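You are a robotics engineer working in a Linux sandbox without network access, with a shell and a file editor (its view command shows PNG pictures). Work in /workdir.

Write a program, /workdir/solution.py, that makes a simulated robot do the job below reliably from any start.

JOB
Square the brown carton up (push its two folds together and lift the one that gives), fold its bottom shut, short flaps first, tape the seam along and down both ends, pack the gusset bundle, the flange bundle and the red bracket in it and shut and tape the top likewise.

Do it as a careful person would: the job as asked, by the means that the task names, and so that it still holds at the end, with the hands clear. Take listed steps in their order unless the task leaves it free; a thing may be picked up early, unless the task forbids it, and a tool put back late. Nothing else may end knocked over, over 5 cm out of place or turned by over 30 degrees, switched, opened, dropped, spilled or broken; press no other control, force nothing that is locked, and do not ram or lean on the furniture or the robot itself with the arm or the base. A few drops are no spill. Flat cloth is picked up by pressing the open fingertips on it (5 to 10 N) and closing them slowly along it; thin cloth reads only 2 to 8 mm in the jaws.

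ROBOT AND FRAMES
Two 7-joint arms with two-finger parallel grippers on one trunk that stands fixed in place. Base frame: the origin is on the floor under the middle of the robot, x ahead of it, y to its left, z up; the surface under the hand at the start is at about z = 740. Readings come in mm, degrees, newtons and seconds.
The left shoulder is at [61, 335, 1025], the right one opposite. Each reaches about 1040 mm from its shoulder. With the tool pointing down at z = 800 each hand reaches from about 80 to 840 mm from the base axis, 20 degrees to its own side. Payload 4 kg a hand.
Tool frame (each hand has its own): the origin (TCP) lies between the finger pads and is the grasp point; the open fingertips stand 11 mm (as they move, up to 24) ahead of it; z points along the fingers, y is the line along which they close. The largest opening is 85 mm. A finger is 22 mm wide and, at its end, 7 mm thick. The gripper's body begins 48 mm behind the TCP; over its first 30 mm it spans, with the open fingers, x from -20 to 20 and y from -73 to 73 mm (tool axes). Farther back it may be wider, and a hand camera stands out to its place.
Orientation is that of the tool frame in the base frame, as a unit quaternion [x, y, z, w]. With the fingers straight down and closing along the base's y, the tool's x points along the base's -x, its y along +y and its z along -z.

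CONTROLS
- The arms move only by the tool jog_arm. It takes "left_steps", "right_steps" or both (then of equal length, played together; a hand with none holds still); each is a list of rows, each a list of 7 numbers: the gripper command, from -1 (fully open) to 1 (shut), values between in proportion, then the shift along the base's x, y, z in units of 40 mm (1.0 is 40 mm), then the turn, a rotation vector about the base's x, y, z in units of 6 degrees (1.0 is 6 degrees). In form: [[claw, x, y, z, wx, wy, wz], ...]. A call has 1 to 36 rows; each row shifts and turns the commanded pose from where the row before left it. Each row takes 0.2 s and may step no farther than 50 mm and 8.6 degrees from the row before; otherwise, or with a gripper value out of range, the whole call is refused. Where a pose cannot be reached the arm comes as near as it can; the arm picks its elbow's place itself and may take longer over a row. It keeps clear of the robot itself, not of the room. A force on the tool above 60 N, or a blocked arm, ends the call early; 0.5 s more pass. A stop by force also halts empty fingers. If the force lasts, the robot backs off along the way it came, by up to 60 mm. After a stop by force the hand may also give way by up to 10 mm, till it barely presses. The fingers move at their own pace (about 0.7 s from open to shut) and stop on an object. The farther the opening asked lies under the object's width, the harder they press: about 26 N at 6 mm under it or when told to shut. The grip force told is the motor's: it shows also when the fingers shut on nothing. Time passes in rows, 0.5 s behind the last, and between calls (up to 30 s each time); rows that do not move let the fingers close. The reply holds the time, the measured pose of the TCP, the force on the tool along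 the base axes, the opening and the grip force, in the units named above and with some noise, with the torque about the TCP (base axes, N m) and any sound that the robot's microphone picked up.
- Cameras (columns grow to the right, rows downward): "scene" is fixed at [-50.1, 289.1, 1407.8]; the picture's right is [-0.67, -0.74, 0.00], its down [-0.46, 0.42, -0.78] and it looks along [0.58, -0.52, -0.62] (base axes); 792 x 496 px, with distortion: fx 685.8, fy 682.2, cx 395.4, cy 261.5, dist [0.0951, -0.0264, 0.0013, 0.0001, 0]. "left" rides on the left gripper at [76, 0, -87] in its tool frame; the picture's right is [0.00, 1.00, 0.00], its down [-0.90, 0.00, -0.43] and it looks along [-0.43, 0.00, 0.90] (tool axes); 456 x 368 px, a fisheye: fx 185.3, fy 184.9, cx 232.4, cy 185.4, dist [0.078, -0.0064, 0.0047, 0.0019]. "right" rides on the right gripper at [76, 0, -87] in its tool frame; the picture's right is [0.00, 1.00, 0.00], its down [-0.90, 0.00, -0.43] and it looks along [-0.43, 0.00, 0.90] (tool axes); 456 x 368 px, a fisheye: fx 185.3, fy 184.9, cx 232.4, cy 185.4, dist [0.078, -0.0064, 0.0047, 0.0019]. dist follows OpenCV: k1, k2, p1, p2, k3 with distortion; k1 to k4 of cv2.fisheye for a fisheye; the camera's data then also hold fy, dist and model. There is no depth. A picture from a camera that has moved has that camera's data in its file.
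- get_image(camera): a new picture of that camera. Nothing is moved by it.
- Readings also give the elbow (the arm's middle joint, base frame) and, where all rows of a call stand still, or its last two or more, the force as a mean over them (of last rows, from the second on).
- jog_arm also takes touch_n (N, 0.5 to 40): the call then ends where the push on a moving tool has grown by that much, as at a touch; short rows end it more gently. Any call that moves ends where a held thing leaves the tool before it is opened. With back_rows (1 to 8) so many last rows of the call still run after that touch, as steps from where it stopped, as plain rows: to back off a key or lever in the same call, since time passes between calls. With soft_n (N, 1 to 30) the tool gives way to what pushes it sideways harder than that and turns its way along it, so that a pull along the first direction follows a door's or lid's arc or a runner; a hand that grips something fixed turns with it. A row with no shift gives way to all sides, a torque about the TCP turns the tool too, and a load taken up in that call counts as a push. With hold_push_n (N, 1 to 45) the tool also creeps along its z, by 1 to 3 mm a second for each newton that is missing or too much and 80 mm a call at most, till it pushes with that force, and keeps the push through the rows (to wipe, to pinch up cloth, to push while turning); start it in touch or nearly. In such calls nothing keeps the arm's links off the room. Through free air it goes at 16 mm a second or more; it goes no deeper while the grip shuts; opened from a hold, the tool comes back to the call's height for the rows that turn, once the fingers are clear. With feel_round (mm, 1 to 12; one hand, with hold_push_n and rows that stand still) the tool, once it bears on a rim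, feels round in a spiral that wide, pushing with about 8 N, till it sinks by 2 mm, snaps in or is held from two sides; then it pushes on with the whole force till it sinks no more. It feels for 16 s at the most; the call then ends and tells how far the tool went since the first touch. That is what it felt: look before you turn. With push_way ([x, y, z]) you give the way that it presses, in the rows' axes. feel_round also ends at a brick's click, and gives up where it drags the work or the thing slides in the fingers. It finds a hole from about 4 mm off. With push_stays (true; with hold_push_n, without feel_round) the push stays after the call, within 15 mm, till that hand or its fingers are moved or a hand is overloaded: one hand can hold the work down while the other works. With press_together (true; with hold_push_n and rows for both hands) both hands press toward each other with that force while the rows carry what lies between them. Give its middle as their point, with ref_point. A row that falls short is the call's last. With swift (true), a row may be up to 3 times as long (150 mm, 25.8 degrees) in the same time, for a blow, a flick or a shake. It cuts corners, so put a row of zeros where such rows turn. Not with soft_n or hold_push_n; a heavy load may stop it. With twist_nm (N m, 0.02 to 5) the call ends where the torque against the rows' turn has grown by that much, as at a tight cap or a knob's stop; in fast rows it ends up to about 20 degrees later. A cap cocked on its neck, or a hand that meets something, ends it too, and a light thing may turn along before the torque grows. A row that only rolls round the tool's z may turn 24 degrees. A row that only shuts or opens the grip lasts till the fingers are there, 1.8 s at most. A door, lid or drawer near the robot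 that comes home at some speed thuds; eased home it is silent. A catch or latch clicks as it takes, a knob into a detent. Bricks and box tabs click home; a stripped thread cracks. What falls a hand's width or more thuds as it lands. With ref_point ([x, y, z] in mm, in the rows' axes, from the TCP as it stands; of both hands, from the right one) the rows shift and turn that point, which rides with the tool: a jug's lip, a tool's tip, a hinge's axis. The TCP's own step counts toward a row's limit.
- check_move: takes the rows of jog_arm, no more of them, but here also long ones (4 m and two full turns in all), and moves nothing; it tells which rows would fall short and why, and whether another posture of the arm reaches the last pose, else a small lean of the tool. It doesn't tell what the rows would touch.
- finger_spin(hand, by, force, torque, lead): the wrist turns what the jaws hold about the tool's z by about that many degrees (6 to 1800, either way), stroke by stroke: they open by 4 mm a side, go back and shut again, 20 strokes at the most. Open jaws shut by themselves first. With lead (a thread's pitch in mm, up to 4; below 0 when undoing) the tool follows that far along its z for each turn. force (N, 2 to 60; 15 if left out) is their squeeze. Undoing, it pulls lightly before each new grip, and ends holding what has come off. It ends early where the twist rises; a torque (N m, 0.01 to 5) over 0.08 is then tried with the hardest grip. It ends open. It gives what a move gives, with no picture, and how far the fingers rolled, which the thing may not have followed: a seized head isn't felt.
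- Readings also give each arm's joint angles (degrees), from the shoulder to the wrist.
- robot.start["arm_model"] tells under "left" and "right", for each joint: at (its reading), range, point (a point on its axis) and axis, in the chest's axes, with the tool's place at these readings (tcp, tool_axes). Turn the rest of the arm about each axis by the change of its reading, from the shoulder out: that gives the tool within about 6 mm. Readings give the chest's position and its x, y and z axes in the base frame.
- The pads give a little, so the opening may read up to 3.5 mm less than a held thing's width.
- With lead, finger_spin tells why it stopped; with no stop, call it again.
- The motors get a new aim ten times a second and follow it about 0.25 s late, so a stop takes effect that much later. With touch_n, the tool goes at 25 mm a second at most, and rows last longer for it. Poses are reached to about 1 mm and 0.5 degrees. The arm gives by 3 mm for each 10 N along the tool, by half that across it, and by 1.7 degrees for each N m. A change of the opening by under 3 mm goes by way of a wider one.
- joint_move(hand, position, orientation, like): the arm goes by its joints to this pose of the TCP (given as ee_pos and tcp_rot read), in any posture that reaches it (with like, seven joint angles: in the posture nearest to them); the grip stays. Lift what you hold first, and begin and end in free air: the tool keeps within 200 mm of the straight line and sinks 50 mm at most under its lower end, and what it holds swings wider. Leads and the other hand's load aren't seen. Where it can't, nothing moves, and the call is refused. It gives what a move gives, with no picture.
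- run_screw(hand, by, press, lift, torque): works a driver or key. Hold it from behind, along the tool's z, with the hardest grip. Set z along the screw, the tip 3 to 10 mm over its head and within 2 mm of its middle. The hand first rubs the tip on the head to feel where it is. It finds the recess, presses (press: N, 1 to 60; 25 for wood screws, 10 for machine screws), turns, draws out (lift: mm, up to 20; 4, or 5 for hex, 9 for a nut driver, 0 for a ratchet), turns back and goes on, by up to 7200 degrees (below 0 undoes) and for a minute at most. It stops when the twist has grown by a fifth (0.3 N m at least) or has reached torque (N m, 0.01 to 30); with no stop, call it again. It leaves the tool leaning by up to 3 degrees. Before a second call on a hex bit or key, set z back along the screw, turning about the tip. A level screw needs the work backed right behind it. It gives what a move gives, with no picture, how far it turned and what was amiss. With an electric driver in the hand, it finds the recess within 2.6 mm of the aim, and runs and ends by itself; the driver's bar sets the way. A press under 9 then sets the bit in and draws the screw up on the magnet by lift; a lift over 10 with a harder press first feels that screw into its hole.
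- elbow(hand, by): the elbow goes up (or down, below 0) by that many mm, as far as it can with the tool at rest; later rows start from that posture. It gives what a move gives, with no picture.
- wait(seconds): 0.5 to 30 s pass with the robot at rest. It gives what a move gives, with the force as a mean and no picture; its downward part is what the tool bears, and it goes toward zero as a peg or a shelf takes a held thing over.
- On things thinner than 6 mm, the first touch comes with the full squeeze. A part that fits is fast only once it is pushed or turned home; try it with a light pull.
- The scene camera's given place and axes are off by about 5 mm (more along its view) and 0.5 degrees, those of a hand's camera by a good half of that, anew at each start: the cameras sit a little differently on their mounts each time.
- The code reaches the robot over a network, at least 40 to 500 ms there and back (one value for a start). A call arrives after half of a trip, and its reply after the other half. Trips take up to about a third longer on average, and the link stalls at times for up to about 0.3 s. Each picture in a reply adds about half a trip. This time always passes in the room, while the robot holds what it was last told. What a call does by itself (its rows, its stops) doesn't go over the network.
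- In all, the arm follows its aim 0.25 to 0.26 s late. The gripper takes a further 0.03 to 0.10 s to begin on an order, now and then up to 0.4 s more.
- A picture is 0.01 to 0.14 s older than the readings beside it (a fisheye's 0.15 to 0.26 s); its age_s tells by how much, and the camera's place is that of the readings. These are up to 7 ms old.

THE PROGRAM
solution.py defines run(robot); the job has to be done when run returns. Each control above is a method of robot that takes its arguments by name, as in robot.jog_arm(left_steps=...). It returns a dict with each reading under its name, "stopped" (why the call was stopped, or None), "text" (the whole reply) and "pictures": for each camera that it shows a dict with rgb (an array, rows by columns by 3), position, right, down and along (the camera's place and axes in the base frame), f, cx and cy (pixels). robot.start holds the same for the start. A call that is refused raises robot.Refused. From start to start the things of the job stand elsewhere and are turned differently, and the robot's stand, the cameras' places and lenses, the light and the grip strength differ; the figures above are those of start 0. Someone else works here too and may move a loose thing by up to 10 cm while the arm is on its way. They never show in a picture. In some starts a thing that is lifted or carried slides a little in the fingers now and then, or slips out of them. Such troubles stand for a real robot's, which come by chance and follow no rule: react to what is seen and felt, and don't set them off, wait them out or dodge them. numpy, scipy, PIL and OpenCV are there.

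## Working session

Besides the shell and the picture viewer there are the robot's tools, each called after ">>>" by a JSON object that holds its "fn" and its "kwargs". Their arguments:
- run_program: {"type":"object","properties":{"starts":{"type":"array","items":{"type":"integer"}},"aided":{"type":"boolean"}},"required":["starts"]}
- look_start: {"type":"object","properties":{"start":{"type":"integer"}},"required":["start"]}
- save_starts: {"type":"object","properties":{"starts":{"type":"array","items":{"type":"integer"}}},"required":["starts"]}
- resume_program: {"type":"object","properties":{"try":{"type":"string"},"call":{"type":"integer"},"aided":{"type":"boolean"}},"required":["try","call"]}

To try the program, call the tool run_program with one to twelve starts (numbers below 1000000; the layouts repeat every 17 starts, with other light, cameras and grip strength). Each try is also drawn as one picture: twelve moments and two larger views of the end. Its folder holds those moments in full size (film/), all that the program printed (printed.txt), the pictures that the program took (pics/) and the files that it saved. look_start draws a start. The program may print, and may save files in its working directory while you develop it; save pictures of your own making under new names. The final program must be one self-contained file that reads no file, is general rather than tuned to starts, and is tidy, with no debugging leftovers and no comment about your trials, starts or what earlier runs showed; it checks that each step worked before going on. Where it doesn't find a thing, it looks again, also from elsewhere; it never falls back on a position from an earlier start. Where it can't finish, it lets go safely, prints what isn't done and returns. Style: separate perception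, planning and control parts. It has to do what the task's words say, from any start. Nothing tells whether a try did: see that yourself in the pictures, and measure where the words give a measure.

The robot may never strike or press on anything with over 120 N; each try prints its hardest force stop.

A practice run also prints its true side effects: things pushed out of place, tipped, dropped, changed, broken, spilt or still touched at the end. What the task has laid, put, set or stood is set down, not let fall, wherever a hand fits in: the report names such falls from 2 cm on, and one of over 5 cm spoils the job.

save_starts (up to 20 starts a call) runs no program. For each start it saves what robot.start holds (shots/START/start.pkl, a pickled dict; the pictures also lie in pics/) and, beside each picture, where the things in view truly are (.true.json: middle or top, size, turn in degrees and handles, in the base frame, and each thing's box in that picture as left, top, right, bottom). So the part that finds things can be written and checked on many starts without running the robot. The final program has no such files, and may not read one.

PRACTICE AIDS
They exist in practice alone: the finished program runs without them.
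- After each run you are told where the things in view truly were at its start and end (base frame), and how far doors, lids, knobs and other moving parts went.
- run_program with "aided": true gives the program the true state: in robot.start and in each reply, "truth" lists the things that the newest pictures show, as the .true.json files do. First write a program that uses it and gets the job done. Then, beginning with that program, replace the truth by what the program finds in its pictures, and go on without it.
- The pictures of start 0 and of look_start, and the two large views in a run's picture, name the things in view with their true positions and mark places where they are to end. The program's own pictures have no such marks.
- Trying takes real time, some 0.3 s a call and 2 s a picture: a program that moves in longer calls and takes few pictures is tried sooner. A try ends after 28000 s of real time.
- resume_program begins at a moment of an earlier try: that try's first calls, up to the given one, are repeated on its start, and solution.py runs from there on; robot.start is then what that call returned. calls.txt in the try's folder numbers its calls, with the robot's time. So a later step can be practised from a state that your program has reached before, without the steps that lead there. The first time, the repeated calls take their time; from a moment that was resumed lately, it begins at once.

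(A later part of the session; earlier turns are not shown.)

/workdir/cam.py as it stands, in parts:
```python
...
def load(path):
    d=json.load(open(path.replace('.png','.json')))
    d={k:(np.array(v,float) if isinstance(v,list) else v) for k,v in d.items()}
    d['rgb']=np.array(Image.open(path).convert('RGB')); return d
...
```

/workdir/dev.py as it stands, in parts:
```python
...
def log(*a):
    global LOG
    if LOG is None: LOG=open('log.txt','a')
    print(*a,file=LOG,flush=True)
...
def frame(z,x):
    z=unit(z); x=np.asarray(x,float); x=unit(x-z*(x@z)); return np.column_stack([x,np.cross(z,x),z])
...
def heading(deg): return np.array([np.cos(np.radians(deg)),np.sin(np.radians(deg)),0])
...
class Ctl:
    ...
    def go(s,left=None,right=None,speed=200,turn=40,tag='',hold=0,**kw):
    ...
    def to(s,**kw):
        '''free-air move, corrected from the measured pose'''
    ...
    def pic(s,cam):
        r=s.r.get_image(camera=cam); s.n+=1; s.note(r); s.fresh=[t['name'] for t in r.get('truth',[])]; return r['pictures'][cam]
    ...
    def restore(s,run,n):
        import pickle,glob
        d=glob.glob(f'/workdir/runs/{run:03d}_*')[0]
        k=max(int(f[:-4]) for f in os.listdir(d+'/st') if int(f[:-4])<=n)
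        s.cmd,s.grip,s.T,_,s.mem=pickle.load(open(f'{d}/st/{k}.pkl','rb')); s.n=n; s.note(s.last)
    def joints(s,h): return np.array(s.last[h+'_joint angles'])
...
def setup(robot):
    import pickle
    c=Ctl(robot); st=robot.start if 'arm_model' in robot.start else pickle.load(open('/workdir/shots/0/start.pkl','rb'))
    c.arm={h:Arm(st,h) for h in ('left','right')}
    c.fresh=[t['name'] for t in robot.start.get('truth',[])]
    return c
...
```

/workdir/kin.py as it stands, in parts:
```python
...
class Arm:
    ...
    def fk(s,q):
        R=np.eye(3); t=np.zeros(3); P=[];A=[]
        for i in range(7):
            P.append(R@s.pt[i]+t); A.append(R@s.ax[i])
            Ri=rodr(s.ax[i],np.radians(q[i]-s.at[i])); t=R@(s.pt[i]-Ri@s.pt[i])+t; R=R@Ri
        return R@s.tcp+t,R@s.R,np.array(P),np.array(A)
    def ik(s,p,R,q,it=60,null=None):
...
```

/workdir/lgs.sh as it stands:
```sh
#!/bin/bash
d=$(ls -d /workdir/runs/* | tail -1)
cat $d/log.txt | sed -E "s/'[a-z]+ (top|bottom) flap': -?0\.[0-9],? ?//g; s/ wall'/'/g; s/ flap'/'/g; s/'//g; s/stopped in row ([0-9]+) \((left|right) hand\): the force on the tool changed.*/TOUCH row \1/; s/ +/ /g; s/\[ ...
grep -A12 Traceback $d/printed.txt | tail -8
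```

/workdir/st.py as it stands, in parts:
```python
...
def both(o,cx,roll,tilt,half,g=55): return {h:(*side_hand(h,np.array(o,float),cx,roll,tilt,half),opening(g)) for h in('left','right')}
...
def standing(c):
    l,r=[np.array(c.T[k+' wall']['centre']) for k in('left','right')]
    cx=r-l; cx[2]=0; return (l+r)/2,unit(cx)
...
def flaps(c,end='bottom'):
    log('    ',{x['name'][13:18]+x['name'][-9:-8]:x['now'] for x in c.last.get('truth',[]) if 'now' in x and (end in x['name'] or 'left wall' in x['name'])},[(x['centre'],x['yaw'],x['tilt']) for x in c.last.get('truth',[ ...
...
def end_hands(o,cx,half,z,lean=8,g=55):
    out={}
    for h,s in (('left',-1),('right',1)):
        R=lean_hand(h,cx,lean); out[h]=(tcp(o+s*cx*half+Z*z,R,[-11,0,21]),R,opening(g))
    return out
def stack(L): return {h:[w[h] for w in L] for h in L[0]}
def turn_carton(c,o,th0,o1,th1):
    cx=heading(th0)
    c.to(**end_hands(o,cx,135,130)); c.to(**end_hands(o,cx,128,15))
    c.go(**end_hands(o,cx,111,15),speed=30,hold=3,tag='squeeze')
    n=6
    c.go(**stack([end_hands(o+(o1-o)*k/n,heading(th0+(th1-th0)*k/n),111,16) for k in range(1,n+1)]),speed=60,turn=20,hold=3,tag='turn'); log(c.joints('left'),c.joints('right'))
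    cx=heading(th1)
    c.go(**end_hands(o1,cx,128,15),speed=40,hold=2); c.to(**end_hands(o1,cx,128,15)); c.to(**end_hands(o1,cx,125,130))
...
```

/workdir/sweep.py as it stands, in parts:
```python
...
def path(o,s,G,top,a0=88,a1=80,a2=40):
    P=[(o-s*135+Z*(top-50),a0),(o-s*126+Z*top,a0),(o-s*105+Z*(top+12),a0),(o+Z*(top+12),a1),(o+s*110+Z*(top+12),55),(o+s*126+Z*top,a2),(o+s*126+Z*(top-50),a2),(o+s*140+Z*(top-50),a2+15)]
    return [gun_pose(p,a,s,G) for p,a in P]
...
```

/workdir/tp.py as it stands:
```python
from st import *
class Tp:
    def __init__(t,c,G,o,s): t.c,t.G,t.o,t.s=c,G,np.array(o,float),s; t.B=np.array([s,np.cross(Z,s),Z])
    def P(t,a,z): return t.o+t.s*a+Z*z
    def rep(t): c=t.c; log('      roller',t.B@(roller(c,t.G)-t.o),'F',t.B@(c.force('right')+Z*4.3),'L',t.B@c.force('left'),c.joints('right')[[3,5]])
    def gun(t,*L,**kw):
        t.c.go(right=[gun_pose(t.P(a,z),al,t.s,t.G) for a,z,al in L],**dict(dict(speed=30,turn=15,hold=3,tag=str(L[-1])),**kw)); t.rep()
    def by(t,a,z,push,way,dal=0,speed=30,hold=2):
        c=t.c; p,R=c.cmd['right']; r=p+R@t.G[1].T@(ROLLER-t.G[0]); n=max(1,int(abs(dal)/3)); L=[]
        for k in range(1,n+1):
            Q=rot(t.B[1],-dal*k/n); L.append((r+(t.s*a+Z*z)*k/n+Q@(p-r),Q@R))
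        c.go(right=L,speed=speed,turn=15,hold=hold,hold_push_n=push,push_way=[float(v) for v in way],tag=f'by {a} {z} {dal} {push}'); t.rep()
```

```bash
cd /workdir; ./lgs.sh 230 
```

```text
beta 47.3 grip at [-56.1 -16.6 2.1]
[167] t=361.5 | l p=[362.1 -122.8 1046.5] e=[0.1 -0.4 0.6] F=[0.2 -0.7 -0.8] 
[168] (165, 90, 40) t=364.1 | r p=[162. -375. 1106.5] e=[-2.3 -1.1 -0.4] er=1.7 F=[-0.1 0.3 -3.7] 
 roller [172.1 -0.9 85.8] F [-0.1 -0.3 0.6] L [-0. 0.4 -0.6] [117.1 113.4]
[169] t=366.1 | r p=[320.5 -477.5 1128.3] e=[-0.7 -1.2 0.6] F=[-0.1 0.9 -4.4] 
[-59.2 25.3 1.8 86.3 -33.9 117.5 19.5]
[170] t=370.1 | r p=[435.6 -507.5 1005.9] e=[-1.5 -0.4 0.7] F=[0.3 -0.4 -4.1] 
[-44.2 8.6 -9.1 108.6 -16.9 50.9 57.7]
[172] t=372.3 | r p=[436.9 -506.8 881.8] e=[-0.2 0.3 1.6] F=[0.3 -0.6 -5. ] 
[173] t=374.1 | r p=[436.9 -507.3 866.1] e=[-0.2 -0.2 0.9] F=[0.6 -0.3 -3.7] 
[174] t=375.7 | r p=[437.5 -507.4 864.2] e=[0.4 -0.3 1. ] F=[0.7 0.3 -3.8] 
[175] t=377.3 | r p=[422.2 -510.3 841.5] e=[0.5 0.3 1.1] F=[-0.1 0.1 -1.8] 
beta 40.2 grip at [-54.8 -16.7 4.4]
[176] t=379.1 | r p=[407.9 -513.6 808.3] e=[0.4 0.3 1.5] F=[0.7 0.8 -1.7] 
beta 28.7 grip at [-51.9 -16.8 7. ]
[177] t=380.7 | r p=[401. -515.2 785.5] e=[-0.7 0. -0.1] F=[-0.7 0.8 -2.2] 
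beta 21.9 grip at [-50.6 -17.4 8.3]
[178] t=382.1 | r p=[400.7 -515.9 775.9] e=[1.6 -0.1 4.8] F=[0.1 0.9 9.6] 
beta 19.7 grip at [-50.4 -17. 6.9]
[179] t=384.8 | r p=[400.7 -516. 775.9] e=[1.6 -0.2 4.8] F=[0.4 -0.5 0. ] 
[180] t=387.2 | r p=[397.8 -515.3 992.7] e=[-1.3 0.5 1.6] F=[-0.2 0.5 0.5] 
{name: red tape gun, centre: [446.0, -488.0, 769.0], size: [307.0, 125.0, 58.0], yaw: 13.0, tilt: 0, foot_top_z: [740.0, 798.0], handles: [[358.0, -525.0, 769.0]]}
  File "solution.py", line 17, in run
    for h,w in end_hands(o,s,135,150).items(): jmove(c,h,w[0],w[1])
                                               ~~~~~^^^^^^^^^^^^^^^
  File "/workdir/dev.py", line 111, in jmove
    c.last=c.r.joint_move(hand=h,position=[float(v) for v in p],orientation=[float(v) for v in Rot.from_matrix(R).as_quat()],**kw); c.n+=1; c.note(c.last)
           ~~~~~~~~~~~~~~^^^^^^^^^^^^^^^^^^^^^^^^^^^^^^^^^^^^^^^^^^^^^^^^^^^^^^^^^^^^^^^^^^^^^^^^^^^^^^^^^^^^^^^^^^^^^^^^^^^^^^^^^
    return self._answer()
```

```bash
cd /workdir; cat >> st.py <<'E'
def swing_twist(R):
    z=R[:,2]; ax=np.cross(-Z,z); a=np.arctan2(np.linalg.norm(ax),-z[2]); sw=ax/(np.linalg.norm(ax)+1e-12)*a
    x=Rot.from_rotvec(-sw).apply(R[:,0]); return sw,np.degrees(np.arctan2(x[1],x[0]))
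def from_st(sw,tw): return Rot.from_rotvec(sw).as_matrix()@frame(-Z,heading(tw))
def near(a,b): return b+(a-b+180)%360-180
def fly_path(c,h,p,R,g=None,n=12,lift=0):
    side=1 if h=='left' else -1; p0,R0=c.cmd[h]; q=c.joints(h)
    az=lambda p,R:np.degrees(np.arctan2(*(p-R[:,2]*309-[60,335*side,0])[1::-1]))
    s0,t0=swing_twist(R0); s1,t1=swing_twist(R)
    t0=near(t0,az(p0,R0)-side*(q[6]+q[4]*np.cos(np.radians(q[5])))*.7); t1=near(t1,az(p,R))
    log('   fly',h,round(t0),round(t1),q)
    g=c.grip[h] if g is None else g
    return [(p0+(p-p0)*k+Z*lift*np.sin(np.pi*k),from_st(s0+(s1-s0)*k,t0+(t1-t0)*k),g) for k in np.linspace(0,1,n+1)[1:]]
def fly(c,**kw):
    c.to(**{h:fly_path(c,h,*w) for h,w in kw.items()},speed=240,turn=42)
E
cat > solution.py <<'E'
import sys; sys.path.insert(0,'/workdir')
from tp import *
def run(robot):
    c=setup(robot); c.restore(43,180)
    o=np.array([413,-214.5,864]); s=heading(-148)
    c.go(right=(c.cmd['right'][0]+Z*50,),hold=1)
    fly(c,**end_hands(o,s,135,150))
    o1=np.array([440,-160,864.])
    turn_carton(c,o,-148,o1,-90); c.pic('scene'); o,cx=standing(c); log(o,cx)
    fly(c,**both(o+Z*110,cx,0,35,150))
    c.to(**both(o,cx,0,35,135)); log(c.joints('left'),c.joints('right'))
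    c.go(**both(o,cx,0,35,105),speed=30,hold=3,tag='squeeze')
    u=o+Z*65
    c.go(**both(u,cx,0,35,105),speed=60,hold=2,tag='lift'); c.pic('scene'); flaps(c)
    c.go(**stack([both(u,cx,0,t,105) for t in (25,15,5,1)]),speed=100,turn=25,hold=2); log(c.joints('left'),c.joints('right'))
    for r in (45,90,135,180):
        c.go(**stack([both(u,cx,r-k,0,105) for k in (30,15,0)]),speed=100,turn=30,hold=2,tag=f'roll {r}'); log(c.joints('left'),c.joints('right'))
    c.pic('scene'); flaps(c)
    c.go(**stack([both(u,cx,180,t,105) for t in (-5,-15,-25,-35)]),speed=100,turn=25,hold=2); log(c.joints('left'),c.joints('right'))
    for z in (830,800,793,789): c.go(**both([*o[:2],z],cx,180,-35,105),speed=80,hold=3,tag=str(z))
    log(c.joints('left'),c.joints('right')); c.pic('scene'); flaps(c,'top')
    c.go(**both([*o[:2],790],cx,180,-35,135),speed=40,hold=2); c.to(**both([*o[:2],960],cx,180,-35,160)); c.pic('scene'); flaps(c,'top'); log(standing(c))
E
```

```text
(no output)
```

>>> {"fn": "resume_program", "kwargs": {"try": "043_start10", "call": 180, "aided": true}}

```text
start 10: the program crashed; ended at 394 s after 2 calls; force stops 0; side effects: none; picture: runs/044_start10/film.png
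truly, at the start (base frame, mm): brown carton middle [458.0, -94.0, 742.0], turned -76.0 degrees; gusset bundle middle [661.0, 126.0, 754.0], turned 86.0 degrees; brown carton inside top [417.0, -104.0, 818.0], turned -76.0 degrees; flange bundle middle [567.0, 133.0, 757.0], turned 86.0 degrees; red bracket middle [472.0, 140.0, 763.0], turned 86.0 degrees; brown carton back wall middle [494.0, -240.0, 751.0], turned to 178.0 degrees (shut 90.0, open 0.0); brown carton back bottom flap middle [410.0, -260.0, 751.0], turned to 0.0 degrees (shut 90.0, open 0.0); green goods tray middle [567.0, 133.0, 745.0], turned 86.0 degrees; brown carton back top flap middle [577.0, -219.0, 751.0], turned to 0.0 degrees (shut 90.0, open 0.0); brown carton front bottom flap middle [374.0, -115.0, 742.0], turned to 0.0 degrees (shut 90.0, open 0.0); carton leaflet middle [754.0, -243.0, 873.0], turned -85.0 degrees; brown carton left wall middle [449.0, -60.0, 748.0], turned to 2.0 degrees (shut 90.0, open 0.0); brown carton front top flap middle [542.0, -74.0, 742.0], turned to 0.0 degrees (shut 90.0, open 0.0); brown carton left bottom flap middle [369.0, -80.0, 748.0], turned to 0.0 degrees (shut 90.0, open 0.0); red tape gun middle [450.0, -487.0, 769.0], turned 13.0 degrees; brown carton left top flap middle [530.0, -40.0, 748.0], turned to 0.0 degrees (shut 90.0, open 0.0)
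truly, at the end (base frame, mm): brown carton middle [372.0, -149.0, 864.0], turned -148.0 degrees; gusset bundle middle [661.0, 126.0, 754.0], turned 86.0 degrees; brown carton inside top [413.0, -214.0, 906.0], turned -148.0 degrees; flange bundle middle [567.0, 133.0, 757.0], turned 86.0 degrees; red bracket middle [472.0, 140.0, 763.0], turned 86.0 degrees; brown carton left bottom flap middle [476.0, -176.0, 904.0], turned to 95.9 degrees (shut 90.0, open 0.0); brown carton right bottom flap middle [350.0, -253.0, 904.0], turned to 96.2 degrees (shut 90.0, open 0.0); brown carton left wall middle [508.0, -156.0, 864.0], turned to 90.0 degrees (shut 90.0, open 0.0); brown carton right wall middle [318.0, -273.0, 864.0], turned to 90.0 degrees (shut 90.0, open 0.0); brown carton front bottom flap middle [392.0, -182.0, 912.0], turned to 90.7 degrees (shut 90.0, open 0.0); brown carton back bottom flap middle [433.0, -247.0, 912.0], turned to 90.7 degrees (shut 90.0, open 0.0); brown carton back wall middle [453.0, -280.0, 864.0], turned to 90.0 degrees (shut 90.0, open 0.0); brown carton right top flap middle [318.0, -273.0, 782.0], turned to -0.0 degrees (shut 90.0, open 0.0); brown carton front top flap middle [372.0, -149.0, 778.0], turned to 0.6 degrees (shut 90.0, open 0.0); carton leaflet middle [754.0, -243.0, 873.0], turned -85.0 degrees; red tape gun middle [445.0, -488.0, 769.0], turned 13.0 degrees
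truly, parts that move: brown carton back wall turns from 90 (shut) to 0 (open) degrees: 178 at the start, 90 to 178 on the way, 90 at the end; brown carton back bottom flap turns from 90 (shut) to 0 (open) degrees: 0 at the start, 0 to 90.7 on the way, 90.7 at the end; brown carton back top flap turns from 90 (shut) to 0 (open) degrees: 0 at the start, 0 to 1.5 on the way, 0.7 at the end; brown carton front bottom flap turns from 90 (shut) to 0 (open) degrees: 0 at the start, 0 to 90.7 on the way, 90.7 at the end; brown carton left wall turns from 90 (shut) to 0 (open) degrees: 2 at the start, 2 to 90 on the way, 90 at the end; brown carton front top flap turns from 90 (shut) to 0 (open) degrees: 0 at the start, -0.2 to 0.6 on the way, 0.6 at the end; brown carton left bottom flap turns from 90 (shut) to 0 (open) degrees: 0 at the start, 0 to 95.9 on the way, 95.9 at the end; brown carton left top flap turns from 90 (shut) to 0 (open) degrees: 0 at the start, 0 to 0 on the way, -0 at the end
Traceback (most recent call last):
  File "solution.py", line 7, in run
    fly(c,**end_hands(o,s,135,150))
    ~~~^^^^^^^^^^^^^^^^^^^^^^^^^^^^
  File "/workdir/st.py", line 113, in fly
    c.to(**{h:fly_path(c,h,*w) for h,w in kw.items()},speed=240,turn=42)
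    ~~~~^^^^^^^^^^^^^^^^^^^^^^^^^^^^^^^^^^^^^^^^^^^^^^^^^^^^^^^^^^^^^^^^
  File "/workdir/dev.py", line 62, in to
    s.go(**dict(kw,hold=3)); bad=False
    ~~~~^^^^^^^^^^^^^^^^^^^
  File "/workdir/dev.py", line 57, in go
    if s.strict and ('short' in head or (s.last['stopped'] and 'touch_n' not in kw and 'left the tool' not in str(s.last['stopped']))): raise RuntimeError('stopped')
                                                                                                                                        ^^^^^^^^^^^^^^^^^^^^^^^^^^^^^
RuntimeError: stopped
```

```bash
cd /workdir; ./lgs.sh 230 
```

```text
[181] t=388.4 | r p=[397.3 -515. 1042.1] e=[-1.8 0.8 1. ] F=[0.9 0. 0.1] 
 fly left -103 32 [24. 22.2 -10.7 100.9 -57. 52.9 104.2]
 fly right 13 -148 [-55.5 3.3 -14.7 107.5 -17.4 58.6 61.5]
[182] t=393.7 | l p=[529.2 -137.7 1033.6] e=[-10. -2.1 0.3] er=8.0 F=[0.2 -0.4 0.1] RESYNC | r p=[290.7 -301.7 1035.7] e=[3.9 -8.3 2.4] er=6.6 F=[0. 0.2 -0.2] left hand out of reach, approached as far as the arm can: row 23 (row 2
  File "solution.py", line 7, in run
    fly(c,**end_hands(o,s,135,150))
    ~~~^^^^^^^^^^^^^^^^^^^^^^^^^^^^
  File "/workdir/st.py", line 113, in fly
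    c.to(**{h:fly_path(c,h,*w) for h,w in kw.items()},speed=240,turn=42)
    ~~~~^^^^^^^^^^^^^^^^^^^^^^^^^^^^^^^^^^^^^^^^^^^^^^^^^^^^^^^^^^^^^^^^
  File "/workdir/dev.py", line 62, in to
    s.go(**dict(kw,hold=3)); bad=False
```

```bash
cd /workdir; tail -1 runs/044*/log.txt | cut -c250-
```

```text
ft hand out of reach, approached as far as the arm can: row 23 (row 23: joint 4 at its end (1 is at the shoulder); short by 3.0 mm and 2.0 degrees)
```

```bash
cd /workdir; sed -i 's/fly(c,\*\*end_hands(o,s,135,150))/fly(c,**end_hands(o,s,135,120))/' solution.py; sed -i 's/c.to(\*\*end_hands(o,cx,135,130)); //' st.py
```

```text
(no output)
```

>>> {"fn": "resume_program", "kwargs": {"try": "043_start10", "call": 180, "aided": true}}

```text
start 10: the program crashed; ended at 414 s after 10 calls; force stops 0; side effects: none; picture: runs/045_start10/film.png
truly, at the start (base frame, mm): brown carton middle [458.0, -94.0, 742.0], turned -76.0 degrees; gusset bundle middle [661.0, 126.0, 754.0], turned 86.0 degrees; brown carton inside top [417.0, -104.0, 818.0], turned -76.0 degrees; flange bundle middle [567.0, 133.0, 757.0], turned 86.0 degrees; red bracket middle [472.0, 140.0, 763.0], turned 86.0 degrees; brown carton back wall middle [494.0, -240.0, 751.0], turned to 178.0 degrees (shut 90.0, open 0.0); brown carton back bottom flap middle [410.0, -260.0, 751.0], turned to 0.0 degrees (shut 90.0, open 0.0); green goods tray middle [567.0, 133.0, 745.0], turned 86.0 degrees; brown carton back top flap middle [577.0, -219.0, 751.0], turned to 0.0 degrees (shut 90.0, open 0.0); brown carton front bottom flap middle [374.0, -115.0, 742.0], turned to 0.0 degrees (shut 90.0, open 0.0); carton leaflet middle [754.0, -243.0, 873.0], turned -85.0 degrees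; brown carton left wall middle [449.0, -60.0, 748.0], turned to 2.0 degrees (shut 90.0, open 0.0); brown carton front top flap middle [542.0, -74.0, 742.0], turned to 0.0 degrees (shut 90.0, open 0.0); brown carton left bottom flap middle [369.0, -80.0, 748.0], turned to 0.0 degrees (shut 90.0, open 0.0); red tape gun middle [450.0, -487.0, 769.0], turned 13.0 degrees; brown carton left top flap middle [530.0, -40.0, 748.0], turned to 0.0 degrees (shut 90.0, open 0.0)
truly, at the end (base frame, mm): brown carton middle [364.0, -160.0, 864.0], turned -90.0 degrees; gusset bundle middle [661.0, 126.0, 754.0], turned 86.0 degrees; brown carton inside top [440.0, -160.0, 906.0], turned -90.0 degrees; flange bundle middle [567.0, 133.0, 757.0], turned 86.0 degrees; red bracket middle [472.0, 140.0, 763.0], turned 86.0 degrees; brown carton left bottom flap middle [440.0, -86.0, 904.0], turned to 95.7 degrees (shut 90.0, open 0.0); brown carton right bottom flap middle [441.0, -234.0, 904.0], turned to 96.0 degrees (shut 90.0, open 0.0); brown carton left wall middle [440.0, -48.0, 864.0], turned to 90.0 degrees (shut 90.0, open 0.0); brown carton right wall middle [441.0, -272.0, 864.0], turned to 90.0 degrees (shut 90.0, open 0.0); brown carton front bottom flap middle [402.0, -160.0, 912.0], turned to 90.7 degrees (shut 90.0, open 0.0); brown carton back bottom flap middle [479.0, -159.0, 912.0], turned to 90.6 degrees (shut 90.0, open 0.0); brown carton left top flap middle [440.0, -48.0, 782.0], turned to -0.0 degrees (shut 90.0, open 0.0); brown carton right top flap middle [441.0, -272.0, 782.0], turned to -0.0 degrees (shut 90.0, open 0.0); brown carton back wall middle [517.0, -159.0, 864.0], turned to 90.0 degrees (shut 90.0, open 0.0); red tape gun middle [445.0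, -488.0, 769.0], turned 13.0 degrees; brown carton back top flap middle [517.0, -159.0, 778.0], turned to 0.6 degrees (shut 90.0, open 0.0)
truly, parts that move: brown carton back wall turns from 90 (shut) to 0 (open) degrees: 178 at the start, 90 to 178 on the way, 90 at the end; brown carton back bottom flap turns from 90 (shut) to 0 (open) degrees: 0 at the start, 0 to 90.7 on the way, 90.6 at the end; brown carton back top flap turns from 90 (shut) to 0 (open) degrees: 0 at the start, 0 to 0.7 on the way, 0.6 at the end; brown carton front bottom flap turns from 90 (shut) to 0 (open) degrees: 0 at the start, 0 to 90.7 on the way, 90.7 at the end; brown carton left wall turns from 90 (shut) to 0 (open) degrees: 2 at the start, 2 to 90 on the way, 90 at the end; brown carton front top flap turns from 90 (shut) to 0 (open) degrees: 0 at the start, 0 to 0.8 on the way, 0.8 at the end; brown carton left bottom flap turns from 90 (shut) to 0 (open) degrees: 0 at the start, 0 to 95.9 on the way, 95.7 at the end; brown carton left top flap turns from 90 (shut) to 0 (open) degrees: 0 at the start, 0 to 0 on the way, -0 at the end
Traceback (most recent call last):
  File "solution.py", line 10, in run
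    fly(c,**both(o+Z*110,cx,0,35,150))
    ~~~^^^^^^^^^^^^^^^^^^^^^^^^^^^^^^^
  File "/workdir/st.py", line 113, in fly
    c.to(**{h:fly_path(c,h,*w) for h,w in kw.items()},speed=240,turn=42)
    ~~~~^^^^^^^^^^^^^^^^^^^^^^^^^^^^^^^^^^^^^^^^^^^^^^^^^^^^^^^^^^^^^^^^
  File "/workdir/dev.py", line 62, in to
    s.go(**dict(kw,hold=3)); bad=False
    ~~~~^^^^^^^^^^^^^^^^^^^
  File "/workdir/dev.py", line 57, in go
    if s.strict and ('short' in head or (s.last['stopped'] and 'touch_n' not in kw and 'left the tool' not in str(s.last['stopped']))): raise RuntimeError('stopped')
                                                                                                                                        ^^^^^^^^^^^^^^^^^^^^^^^^^^^^^
RuntimeError: stopped
```

```bash
cd /workdir; ./lgs.sh 230 
```

```text
[181] t=388.4 | r p=[397.3 -515. 1042.1] e=[-1.8 0.8 1. ] F=[0.9 0. 0.1] 
 fly left -103 32 [24. 22.2 -10.7 100.9 -57. 52.9 104.2]
 fly right 13 -148 [-55.5 3.3 -14.7 107.5 -17.4 58.6 61.5]
[182] t=397.2 | l p=[539.1 -137.3 1001.8] e=[-0.1 -1.7 -1.5] F=[0.4 -0.5 0. ] | r p=[286.4 -291.7 1004.1] e=[-0.4 1.7 0.8] F=[0.8 0.1 -0.4] 
[183] t=399.6 | l p=[532.6 -140.7 898.4] e=[-0.7 -1.4 0.1] F=[0. -0.2 0.5] | r p=[290.9 -288.7 898.5] e=[-1.8 1. 0.2] F=[0.3 -0.5 -0.5] 
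[184] squeeze t=401.4 | l p=[521.3 -148. 898. ] e=[2.5 0.4 -0.3] F=[2.5 1.4 -0.6] | r p=[304.6 -280.4 897.4] e=[-2.6 0.2 -0.9] F=[-2.3 -2.1 -0.1] 
[185] turn t=406.2 | l p=[441.5 -33.2 897.9] e=[1.5 2. -1.4] F=[1.8 5.6 0. ] | r p=[439.7 -286.8 899.7] e=[-0.3 -2. 0.4] F=[-0.2 -5.1 0.7] 
[80.8 59.9 85.9 90.4 -67.2 87.2 -82.3] [-147. -27.4 -130.2 111. -34. 57.3 -55.7]
[186] t=407.8 | l p=[441. -19.8 896.9] e=[1. -1.6 -1.4] F=[-0.3 -0.7 -0.5] | r p=[439.3 -300.6 898.4] e=[-0.7 1.2 0.1] F=[-0.2 0.3 0.4] 
[187] t=409.2 | l p=[440.9 -19.9 896.9] e=[0.9 -1.7 -1.4] F=[0.3 0.7 0.1] | r p=[439.3 -300.5 898.4] e=[-0.7 1.3 0.1] F=[-0.2 0.5 -0.7] 
[188] t=411.0 | l p=[440.3 -23.6 1013.3] e=[0.3 -2.4 0. ] F=[-0.5 -0.5 -0.6] | r p=[440. -298.1 1012.2] e=[0. 0.7 -1.1] F=[0.4 0.4 1. ] 
[440.5 -160. 864. ] [0. -1. 0.]
 fly left 90 90 [80.2 51.2 91.8 80.1 -59.6 97.9 -87.8]
 fly right -90 -90 [-143.4 -18.2 -125.3 98.9 -23.4 73.8 -65.7]
[190] t=414.2 | l p=[441.5 11.9 987.5] e=[1.8 -1.6 -0.5] F=[0.1 -0.3 0.1] | r p=[441. -329.8 990.3] e=[-0.3 3.7 2.3] er=3.8 F=[-0.4 0.1 -0.3] right hand out of reach, approached as far as the arm can: row 12 (row 12: joint 1, 6 at
  File "solution.py", line 10, in run
    fly(c,**both(o+Z*110,cx,0,35,150))
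    ~~~^^^^^^^^^^^^^^^^^^^^^^^^^^^^^^^
  File "/workdir/st.py", line 113, in fly
    c.to(**{h:fly_path(c,h,*w) for h,w in kw.items()},speed=240,turn=42)
    ~~~~^^^^^^^^^^^^^^^^^^^^^^^^^^^^^^^^^^^^^^^^^^^^^^^^^^^^^^^^^^^^^^^^
  File "/workdir/dev.py", line 62, in to
    s.go(**dict(kw,hold=3)); bad=False
```

```bash
cd /workdir; cat > v/simik.py <<'E'
import sys; sys.path.insert(0,'/workdir')
from st import *
import pickle
import dev; dev.LOG=open('/dev/null','w')
stt=pickle.load(open('/workdir/shots/10/start.pkl','rb'))
class C: pass
o=np.array([413,-214.5,864]); s=heading(-148); o1=np.array([440,-160,864.])
for h,q0,obs in (('left',[24,22.2,-10.7,100.9,-57,52.9,104.2],[80.8,59.9,85.9,90.4,-67.2,87.2,-82.3]),('right',[-55.5,3.3,-14.7,107.5,-17.4,58.6,61.5],[-147,-27.4,-130.2,111,-34,57.3,-55.7])):
    a=Arm(stt,h); q=np.array(q0); p,R,_,_=a.fk(q); c=C(); c.cmd={h:(p,R)}; c.joints=lambda h:q; c.grip={h:0}
    L=fly_path(c,h,*end_hands(o,s,135,120)[h],n=40)+[end_hands(o,s,128,z)[h] for z in np.linspace(120,15,10)]+[end_hands(o+(o1-o)*k,heading(-148+58*k),111,16)[h] for k in np.linspace(0,1,20)]
    for i,w in enumerate(L):
        q,e=a.ik(w[0],w[1],q)
        if i in(39,49,69): print(h,q,e)
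    print('obs',obs)
E
python3 v/simik.py; python3 -c "
import pickle; s=pickle.load(open('/workdir/shots/10/start.pkl','rb')); print(s['arm_model']['right']['range'], s['arm_model']['right']['at'])"
```

```text
left [ 40.6  66.7  31.7   2.  -40.2 115.3 -76.2] 0.05012214854732384
left [ 50.   61.4  33.8  36.3 -36.4  90.9 -62.7] 4.07904747963256e-06
left [ 69.2  40.3  49.1  90.2 -41.5  63.3 -98.7] 1.4464261859211774e-06
obs [80.8, 59.9, 85.9, 90.4, -67.2, 87.2, -82.3]
right [ -67.6  -23.4  -46.   125.6  -25.1   68.3 -115.8] 2.685964341802429e-06
right [ -94.7   -8.7  -88.1  139.2  -23.    36.9 -123.9] 7.663060868245209e-05
right [-147.5  -27.5 -130.8  110.8  -34.1   57.5  -55.9] 1.1956333917689335e-06
obs [-147, -27.4, -130.2, 111, -34, 57.3, -55.7]
[[-175.0, 175.0], [-126.0, 126.0], [-175.0, 175.0], [2.0, 145.0], [-175.0, 175.0], [-117.0, 117.0], [-175.0, 175.0]] [-23.78, 27.49, -53.03, 89.23, 22.5, 74.59, 147.82]
```

```bash
mkdir -p /workdir/src; cd /workdir/src
cat > a_base.py <<'E'
"""Erect a flat carton, tape its bottom, pack three goods in it, then shut and tape its top.

Parts: geometry helpers and dimensions, perception (pictures to poses), planning (poses to
hand paths and arm postures), control (paths to robot calls) and the steps of the job.
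Lengths are in mm, angles in degrees, forces in N; poses are in the robot's base frame.
"""
from collections import namedtuple

import cv2
import numpy as np
from scipy import ndimage, optimize
from scipy.spatial.transform import Rotation

# =============================================================================================
# Geometry
# =============================================================================================
X, Y, Z = np.eye(3)
HANDS = ("left", "right")
END = {"left": -1, "right": 1}      # the end of the carton's long axis that each hand serves

Pose = namedtuple("Pose", "p R gap", defaults=[None])    # gap: opening asked for, None to keep


class Trouble(Exception):
    """A step of the job did not work."""


def sin(deg):
    return np.sin(np.radians(deg))


def cos(deg):
    return np.cos(np.radians(deg))


def unit(v):
    return np.asarray(v, float) / np.linalg.norm(v)


def heading(deg):
    return np.array([cos(deg), sin(deg), 0.0])


def heading_of(v):
    return np.degrees(np.arctan2(v[1], v[0]))


def nearest_turn(angle, to, period=360):
    """The angle, changed by whole periods to lie as near to `to` as it can."""
    return to + (angle - to + period / 2) % period - period / 2


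def rot(axis, deg):
    x, y, z = axis
    k = np.array([[0, -z, y], [z, 0, -x], [-y, x, 0]])
    return np.eye(3) + sin(deg) * k + (1 - cos(deg)) * k @ k


def turn_between(r0, r1):
    """Rotation vector in degrees that takes the axes r0 to r1."""
    return Rotation.from_matrix(r1 @ r0.T).as_rotvec(degrees=True)


def axes(z, x):
    """Axes with this z, and their x as near to the given one as it can be."""
    z = unit(z)
    x = unit(x - z * (x @ z))
    return np.column_stack([x, np.cross(z, x), z])


def placed(point, R, local, gap=None):
    """Hand pose that puts the tool-frame point `local` at `point`."""
    return Pose(point - R @ np.asarray(local, float), R, gap)


def shifted(pose, by):
    return pose._replace(p=pose.p + by)


def between(a, b, k):
    turn = Rotation.from_rotvec(k * turn_between(a.R, b.R), degrees=True).as_matrix()
    return Pose(a.p + k * (b.p - a.p), turn @ a.R, b.gap)


class Place(namedtuple("Place", "origin yaw")):
    """Where a thing stands: a point of it and the heading of its long axis."""

    @property
    def along(self):
        return heading(self.yaw)

    @property
    def across(self):
        return heading(self.yaw + 90)

    @property
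    def R(self):
        return rot(Z, self.yaw)

    def at(self, along=0.0, across=0.0, up=0.0):
        return self.origin + self.R @ [along, across, up]

    def local(self, point):
        return (point - self.origin) @ self.R

    def moved(self, along=0.0, across=0.0, up=0.0):
        return Place(self.at(along, across, up), self.yaw)

    def agrees(self, other, mm, deg):
        return (np.linalg.norm(self.origin - other.origin) < mm
                and abs(nearest_turn(self.yaw - other.yaw, 0)) < deg)


E
cat > d_arm.py <<'E'
# =============================================================================================
# Planning: arm postures
# =============================================================================================
class ArmModel:
    """Kinematics of one arm. It foresees the postures that the arm takes along a path."""

    def __init__(self, start, hand):
        model = start["arm_model"][hand]
        chest, origin = np.array(start["chest axes"]).T, np.array(start["chest position"])
        self.outward = -END[hand]
        self.zero = np.array(model["at"])
        self.low, self.high = np.array(model["range"]).T
        self.points = np.array(model["point"]) @ chest.T + origin
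        self.axes = np.array([unit(chest @ axis) for axis in model["axis"]])
        self.tool = Pose(chest @ model["tcp"] + origin, chest @ np.array(model["tool_axes"]).T)
        self.straight, points, joint_axes = self.forward(np.zeros(7))
        self.shoulder = points[1]
        self.upper, self.fore = np.diff(points[[1, 3, 5], 2])
        self.hand_length = self.straight.p[2] - points[5, 2]
        self.signs = np.sign([axis @ (Y if i % 2 else Z) for i, axis in enumerate(joint_axes)])

    def forward(self, q):
        """Tool pose, and a point on and the axis of each joint."""
        R, shift, points, joint_axes = np.eye(3), np.zeros(3), [], []
        for point, axis, angle in zip(self.points, self.axes, q - self.zero):
            points.append(R @ point + shift)
            joint_axes.append(R @ axis)
            R = R @ rot(axis, angle)
            shift = points[-1] - R @ point
        tool = Pose(R @ self.tool.p + shift, R @ self.tool.R)
        return tool, np.array(points), np.array(joint_axes)

    def wrist(self, pose):
        return pose.p - pose.R[:, 2] * self.hand_length

    def stretch(self, pose):
        return np.linalg.norm(self.wrist(pose) - self.shoulder)

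    def elbow_circle(self, wrist):
        """Unit vectors from the shoulder: to the wrist, square to that upward, and outward."""
        line = unit(wrist - self.shoulder)
        up = unit(Z - line * line[2])
        return line, up, self.outward * np.cross(up, line)

    def postures(self, pose, swivel):
        """Joint angles for a pose with the elbow swung outward by `swivel`, wrist either way."""
        wrist, reach = self.wrist(pose), self.stretch(pose)
        line, up, out = self.elbow_circle(wrist)
        ahead = (self.upper ** 2 - self.fore ** 2 + reach ** 2) / (2 * reach)
        aside = np.sqrt(max(self.upper ** 2 - ahead ** 2, 1.0))
        upper = unit(line * ahead + aside * (cos(swivel) * up + sin(swivel) * out))
        fore = unit(wrist - self.shoulder - upper * self.upper)
        hinge = self.signs[3] * unit(np.cross(upper, fore))
        bend = np.degrees(np.arccos(upper @ fore))
        frames = [np.column_stack([np.cross(hinge, v), hinge, v]) for v in (upper, fore)]

        def euler(R, sign):
            a, b, c = Rotation.from_matrix(R).as_euler("ZYZ", degrees=True)
            return [a, b, c] if sign > 0 else [a + 180, -b, c + 180]

        for way in (1, -1):
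            q = [*euler(frames[0], self.signs[1]), self.signs[3] * bend,
                 *euler(frames[1].T @ pose.R @ self.straight.R.T, way * self.signs[5])]
            yield self.follow(nearest_turn(np.array(q) * self.signs, 0), pose)[0]

    def follow(self, q, pose):
        """The least joint motion that reaches a nearby pose; also the joints' points."""
        for _ in range(3):
            tool, points, joint_axes = self.forward(q)
            error = np.r_[(pose.p - tool.p) / 300, np.radians(turn_between(tool.R, pose.R))]
            if np.linalg.norm(error) < 2e-3:
                break
            J = np.vstack([np.cross(joint_axes, tool.p - points).T / 300, joint_axes.T])
            q = q + np.degrees(J.T @ np.linalg.solve(J @ J.T + 1e-4 * np.eye(6), error))
        return q, points

    def ease(self, q, path):
        """The least room, in degrees, to joint limits and to awkward elbows along a path."""
        room, before = np.inf, path[0]
        for goal in path:
            count = max(np.linalg.norm(goal.p - before.p) / 35,
                        np.linalg.norm(turn_between(before.R, goal.R)) / 8)
            for k in np.linspace(0, 1, int(count) + 2)[1:]:
                pose = between(before, goal, k)
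                q, points = self.follow(q, pose)
                _, up, out = self.elbow_circle(points[5])
                elbow = points[3] - self.shoulder
                swivel = np.degrees(np.arctan2(elbow @ out, elbow @ up))
                limits = np.minimum(q - self.low, self.high - q) * [.5, 1, .3, 1.5, .3, 1, .5]
                room = min(room, limits.min(), (swivel + 40) / 2, (95 - swivel) / 2,
                           np.hypot(q[1], 4) if abs(q[1]) < 15 else np.inf,
                           (self.upper + self.fore - 3 - self.stretch(pose)) / 2)
                if room < -10:
                    return room
            before = goal
        return room

    def best_posture(self, path):
        """The posture at the path's first pose that leaves most room along it, and that room."""
        tried = [(self.ease(q, path), q) for swivel in (20, 35, 5, 50, -10, 65)
                 for q in self.postures(path[0], swivel)]
        room, q = max(tried, key=lambda item: min(item[0], 25))
        return q, room

    def within_reach(self, pose, most=670):
        """The pose, drawn level toward the shoulder till the arm is not stretched."""
        while self.stretch(pose) > most:
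            pose = shifted(pose, 10 * unit((self.shoulder - self.wrist(pose)) * [1, 1, 0]))
        return pose

    def flight(self, q, start, goal):
        """Free-air path. The hand twists the way round that keeps its last joint in range."""
        def split(pose):
            z = pose.R[:, 2]
            axis = np.cross(-Z, z)
            swing = Rotation.from_rotvec(axis / max(np.linalg.norm(axis), 1e-9)
                                         * np.arctan2(np.linalg.norm(axis), -z[2]))
            twist = heading_of(swing.inv().apply(pose.R[:, 0]))
            return swing.as_rotvec(), twist, heading_of(self.wrist(pose) - self.shoulder)

        (swing0, twist0, bearing0), (swing1, twist1, bearing1) = split(start), split(goal)
        twist0 = nearest_turn(twist0, bearing0 - 0.7 * self.outward * (q[6] + q[4] * cos(q[5])))
        twist1 = nearest_turn(twist1, bearing1)
        count = int(max(abs(twist1 - twist0), np.degrees(np.linalg.norm(swing1 - swing0))) / 16)
        return [Pose(start.p + k * (goal.p - start.p),
                     Rotation.from_rotvec(swing0 + k * (swing1 - swing0)).as_matrix()
                     @ axes(-Z, heading(twist0 + k * (twist1 - twist0))), goal.gap)
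                for k in np.linspace(0, 1, count + 2)[1:]]


E
cat > f_control.py <<'E'
# =============================================================================================
# Control
# =============================================================================================
ROW_TIME, ROW_SHIFT, ROW_TURN, MOST_ROWS = 0.2, 40.0, 6.0, 36
FULL_GAP = 85.0


class Arms:
    """Turns hand paths into robot calls and keeps track of where the hands were told to be."""

    def __init__(self, robot):
        self.robot = robot
        self.reading = robot.start
        self.model = {hand: ArmModel(robot.start, hand) for hand in HANDS}
        self.aim = {hand: self.pose(hand)._replace(gap=FULL_GAP) for hand in HANDS}
        self.heard = ""

    # ---- readings
    def pose(self, hand):
        return Pose(np.array(self.reading[hand + "_ee_pos"]),
                    Rotation.from_quat(self.reading[hand + "_tcp_rot"]).as_matrix())

    def force(self, hand):
        return np.array(self.reading[hand + "_force"])

    def joints(self, hand):
        return np.array(self.reading[hand + "_joint angles"])

    def gap(self, hand):
        return self.reading[hand + "_opening"]

    def squeeze(self, hand):
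        return self.reading[hand + "_gripper_force"]

    def view(self, camera):
        return View(self.robot.get_image(camera=camera)["pictures"][camera])

    def note(self, reading):
        self.reading = reading
        self.heard += " " + str(reading.get("heard") or "")

    def wait(self, seconds):
        for part in np.diff(np.linspace(0, seconds, int(np.ceil(seconds / 30)) + 1)):
            self.note(self.robot.wait(seconds=float(part)))

    def take_aim_from_readings(self, *hands):
        for hand in hands:
            self.aim[hand] = self.pose(hand)._replace(gap=self.aim[hand].gap)

    # ---- motion
    def rows(self, paths, speed, turn, rest):
        """Rows that play the hands' paths together, and the aims that they end at."""
        aim, rows = {hand: self.aim[hand] for hand in paths}, {hand: [] for hand in paths}
        for goals in zip(*paths.values()):
            steps = {hand: (goal.p - aim[hand].p, turn_between(aim[hand].R, goal.R))
                     for hand, goal in zip(paths, goals)}
            time = max(max(np.linalg.norm(shift) / speed, np.linalg.norm(spin) / turn)
                       for shift, spin in steps.values())
            count = max(1, int(np.ceil(time / ROW_TIME - 1e-6)))
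            for hand, goal in zip(paths, goals):
                aim[hand] = goal._replace(gap=aim[hand].gap if goal.gap is None else goal.gap)
                shift, spin = steps[hand]
                row = [1 - 2 * aim[hand].gap / FULL_GAP,
                       *(shift / count / ROW_SHIFT), *(spin / count / ROW_TURN)]
                rows[hand] += [[float(v) for v in row]] * count
        for hand in paths:
            rows[hand] += [rows[hand][-1][:1] + [0.0] * 6] * rest
        return rows, aim

    def move(self, paths, speed=100, turn=25, rest=3, touch=None):
        """Play paths {hand: pose or poses}. Returns why the robot stopped early, or None."""
        paths = {hand: [path] if isinstance(path, Pose) else path for hand, path in paths.items()}
        rows, aim = self.rows(paths, speed, turn, rest)
        options = {"touch_n": float(touch)} if touch else {}
        for first in range(0, len(next(iter(rows.values()))), MOST_ROWS):
            steps = {hand + "_steps": rows[hand][first:first + MOST_ROWS] for hand in rows}
            self.note(self.robot.jog_arm(**steps, **options))
            if self.reading["stopped"]:
                break
        self.aim.update(aim)
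        if self.reading["stopped"]:
            self.take_aim_from_readings(*HANDS)
        elif "out of reach" in self.reading["text"]:
            self.take_aim_from_readings(*paths)
            return "out of reach"
        return self.reading["stopped"]

    def play(self, paths, **options):
        """Play paths that must run to their end."""
        stop = self.move(paths, **options)
        if stop:
            raise Trouble(f"a hand was stopped ({stop})")

    def go(self, goals, speed=220, turn=40):
        """Take hands through free air to {hand: pose}, and make sure that they get there."""
        for _ in range(4):
            flights = {hand: self.model[hand].flight(self.joints(hand), self.aim[hand], goal)
                       for hand, goal in goals.items()}
            count = max(map(len, flights.values()))
            stop = self.move({hand: resampled(self.aim[hand], flight, count)
                              for hand, flight in flights.items()}, speed, turn)
            if any(np.linalg.norm(self.force(hand)) > 30 for hand in goals):
                raise Trouble(f"a hand met something on its way ({stop})")
            off = [hand for hand, goal in goals.items()
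                   if np.linalg.norm(self.pose(hand).p - goal.p) > 4
                   or np.linalg.norm(turn_between(self.pose(hand).R, goal.R)) > 1.2]
            if not off:
                return
            self.take_aim_from_readings(*off)
        raise Trouble(f"the {off[0]} hand cannot get to where it is needed")

    def grip(self, hand, gap, rest=4):
        self.move({hand: self.aim[hand]._replace(gap=gap)}, rest=rest)

    def rise(self, *hands, height=CLEAR_HEIGHT):
        """Lift hands straight up as far as they reach, then on toward their shoulders."""
        goals = {}
        for hand in hands:
            aim = self.aim[hand]
            if aim.p[2] < height - 5:
                goals[hand] = self.model[hand].within_reach(shifted(aim, Z * (height - aim.p[2])))
        if goals:
            self.move(goals, speed=220, rest=1)

    def prepare(self, paths):
        """Take hands to the first pose of {hand: poses}, in postures that suit all the poses."""
        flying = {}
        for hand, path in paths.items():
            model, q, aim = self.model[hand], self.joints(hand), self.aim[hand]
            room = model.ease(q, [aim] + model.flight(q, aim, path[0]) + list(path))
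            if room < 12:
                high = model.within_reach(shifted(path[0], Z * max(0, CLEAR_HEIGHT - path[0].p[2])))
                posture, best = model.best_posture([high] + list(path))
                if best > room + 2:
                    self.rise(hand)
                    self.change_posture(hand, high, posture)
            flying[hand] = path[0]
        self.go(flying)

    def change_posture(self, hand, pose, like):
        try:
            self.note(self.robot.joint_move(
                hand=hand, position=pose.p.tolist(), like=like.tolist(),
                orientation=Rotation.from_matrix(pose.R).as_quat().tolist()))
        except self.robot.Refused:
            return
        self.aim[hand] = pose._replace(gap=self.aim[hand].gap)
        if self.reading["stopped"]:
            self.take_aim_from_readings(*HANDS)


def resampled(start, path, count):
    """The path from `start` as `count` evenly spread poses."""
    poses = [start] + path
    marks = np.linspace(0, len(path), count + 1)[1:]
    firsts = np.minimum(marks.astype(int), len(path) - 1)
    return [between(poses[i], poses[i + 1], mark - i) for i, mark in zip(firsts, marks)]


E
cat > b_dims.py <<'E'
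# =============================================================================================
# Dimensions
# =============================================================================================
BENCH = 740.0
CLEAR_HEIGHT = 1050.0       # hands at this height pass over everything on the bench


E
cd /workdir; cat > v/t1.py <<'E'
import pickle,time
exec(''.join(open(f'/workdir/src/{n}.py').read() for n in ('a_base','b_dims','d_arm')))
np.set_printoptions(precision=1,suppress=True)
s=pickle.load(open('/workdir/shots/10/start.pkl','rb'))
for h in HANDS:
    m=ArmModel(s,h); print(m.signs,m.shoulder,m.upper,m.fore,m.hand_length)
    P=Pose(np.array([450,-100*END[h],900.]),axes(-Z,heading(20)))
    for sw in (0,30):
        for q in m.postures(P,sw): t=m.forward(q); print(q,t[0].p-P.p,t[1][3],m.ease(q,[P]))
    t0=time.time(); print(m.best_posture([P,shifted(P,Z*200),Pose(P.p,axes(-Z,heading(90)))]),time.time()-t0)
E
python3 v/t1.py
```

```text
[-1.  1.  1.  1.  1.  1.  1.] [  60.   335.2 1024.8] 420.786559571975 314.31445720796614 309.4999900649541
[ 30.3  28.3   0.   98.   -0.   53.7 -50.3] [-0.1 -0.  -0. ] [ 234.6  233.7 1395.4] 20.336608622687336
[  30.4   28.3    0.    98.  -180.   -53.8  129.6] [-0. -0. -0.] [ 234.4  233.4 1395.4] -1.5072808223676446
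[ -0.8  38.  -49.9  96.8  32.6  60.9 -79.6] [-0.1  0.1 -0.1] [ 315.   341.1 1359.4] 32.09307608471659
[  -0.8   38.   -49.9   96.8 -147.4  -60.9  100.4] [-0.1  0.1 -0.1] [ 314.8  340.9 1359.6] 8.283776306072511
(array([  6.9,  33.3, -35.8,  97.1,  22.5,  57. , -70.7]), np.float64(21.57756702154181)) 0.1828775405883789
[ 1.  1. -1.  1. -1.  1. -1.] [  59.9 -335.6 1024.8] 420.76539035249584 314.3063074164611 309.49998695289787
[ 30.4  28.3   0.   98.   -0.   53.8 -10.4] [-0.1  0.  -0. ] [ 234.5 -233.9 1395.3] 20.342955124015003
[  30.5   28.3    0.    98.  -180.   -53.8  169.6] [-0.  0. -0.] [ 234.5 -233.6 1395.3] -1.505790185122254
[ -0.8  38.  -49.9  96.7  32.6  60.9 -39.6] [-0.1 -0.1 -0.1] [ 315.  -341.2 1359.4] 32.098686470168786
[  -0.7   38.   -49.9   96.8 -147.4  -60.9  140.3] [-0.1 -0.1 -0.1] [ 314.9 -340.9 1359.4] 8.284310618070233
(array([  7. ,  33.3, -35.8,  97. ,  22.5,  57. , -30.7]), np.float64(27.622026283394177)) 0.20294713973999023
```

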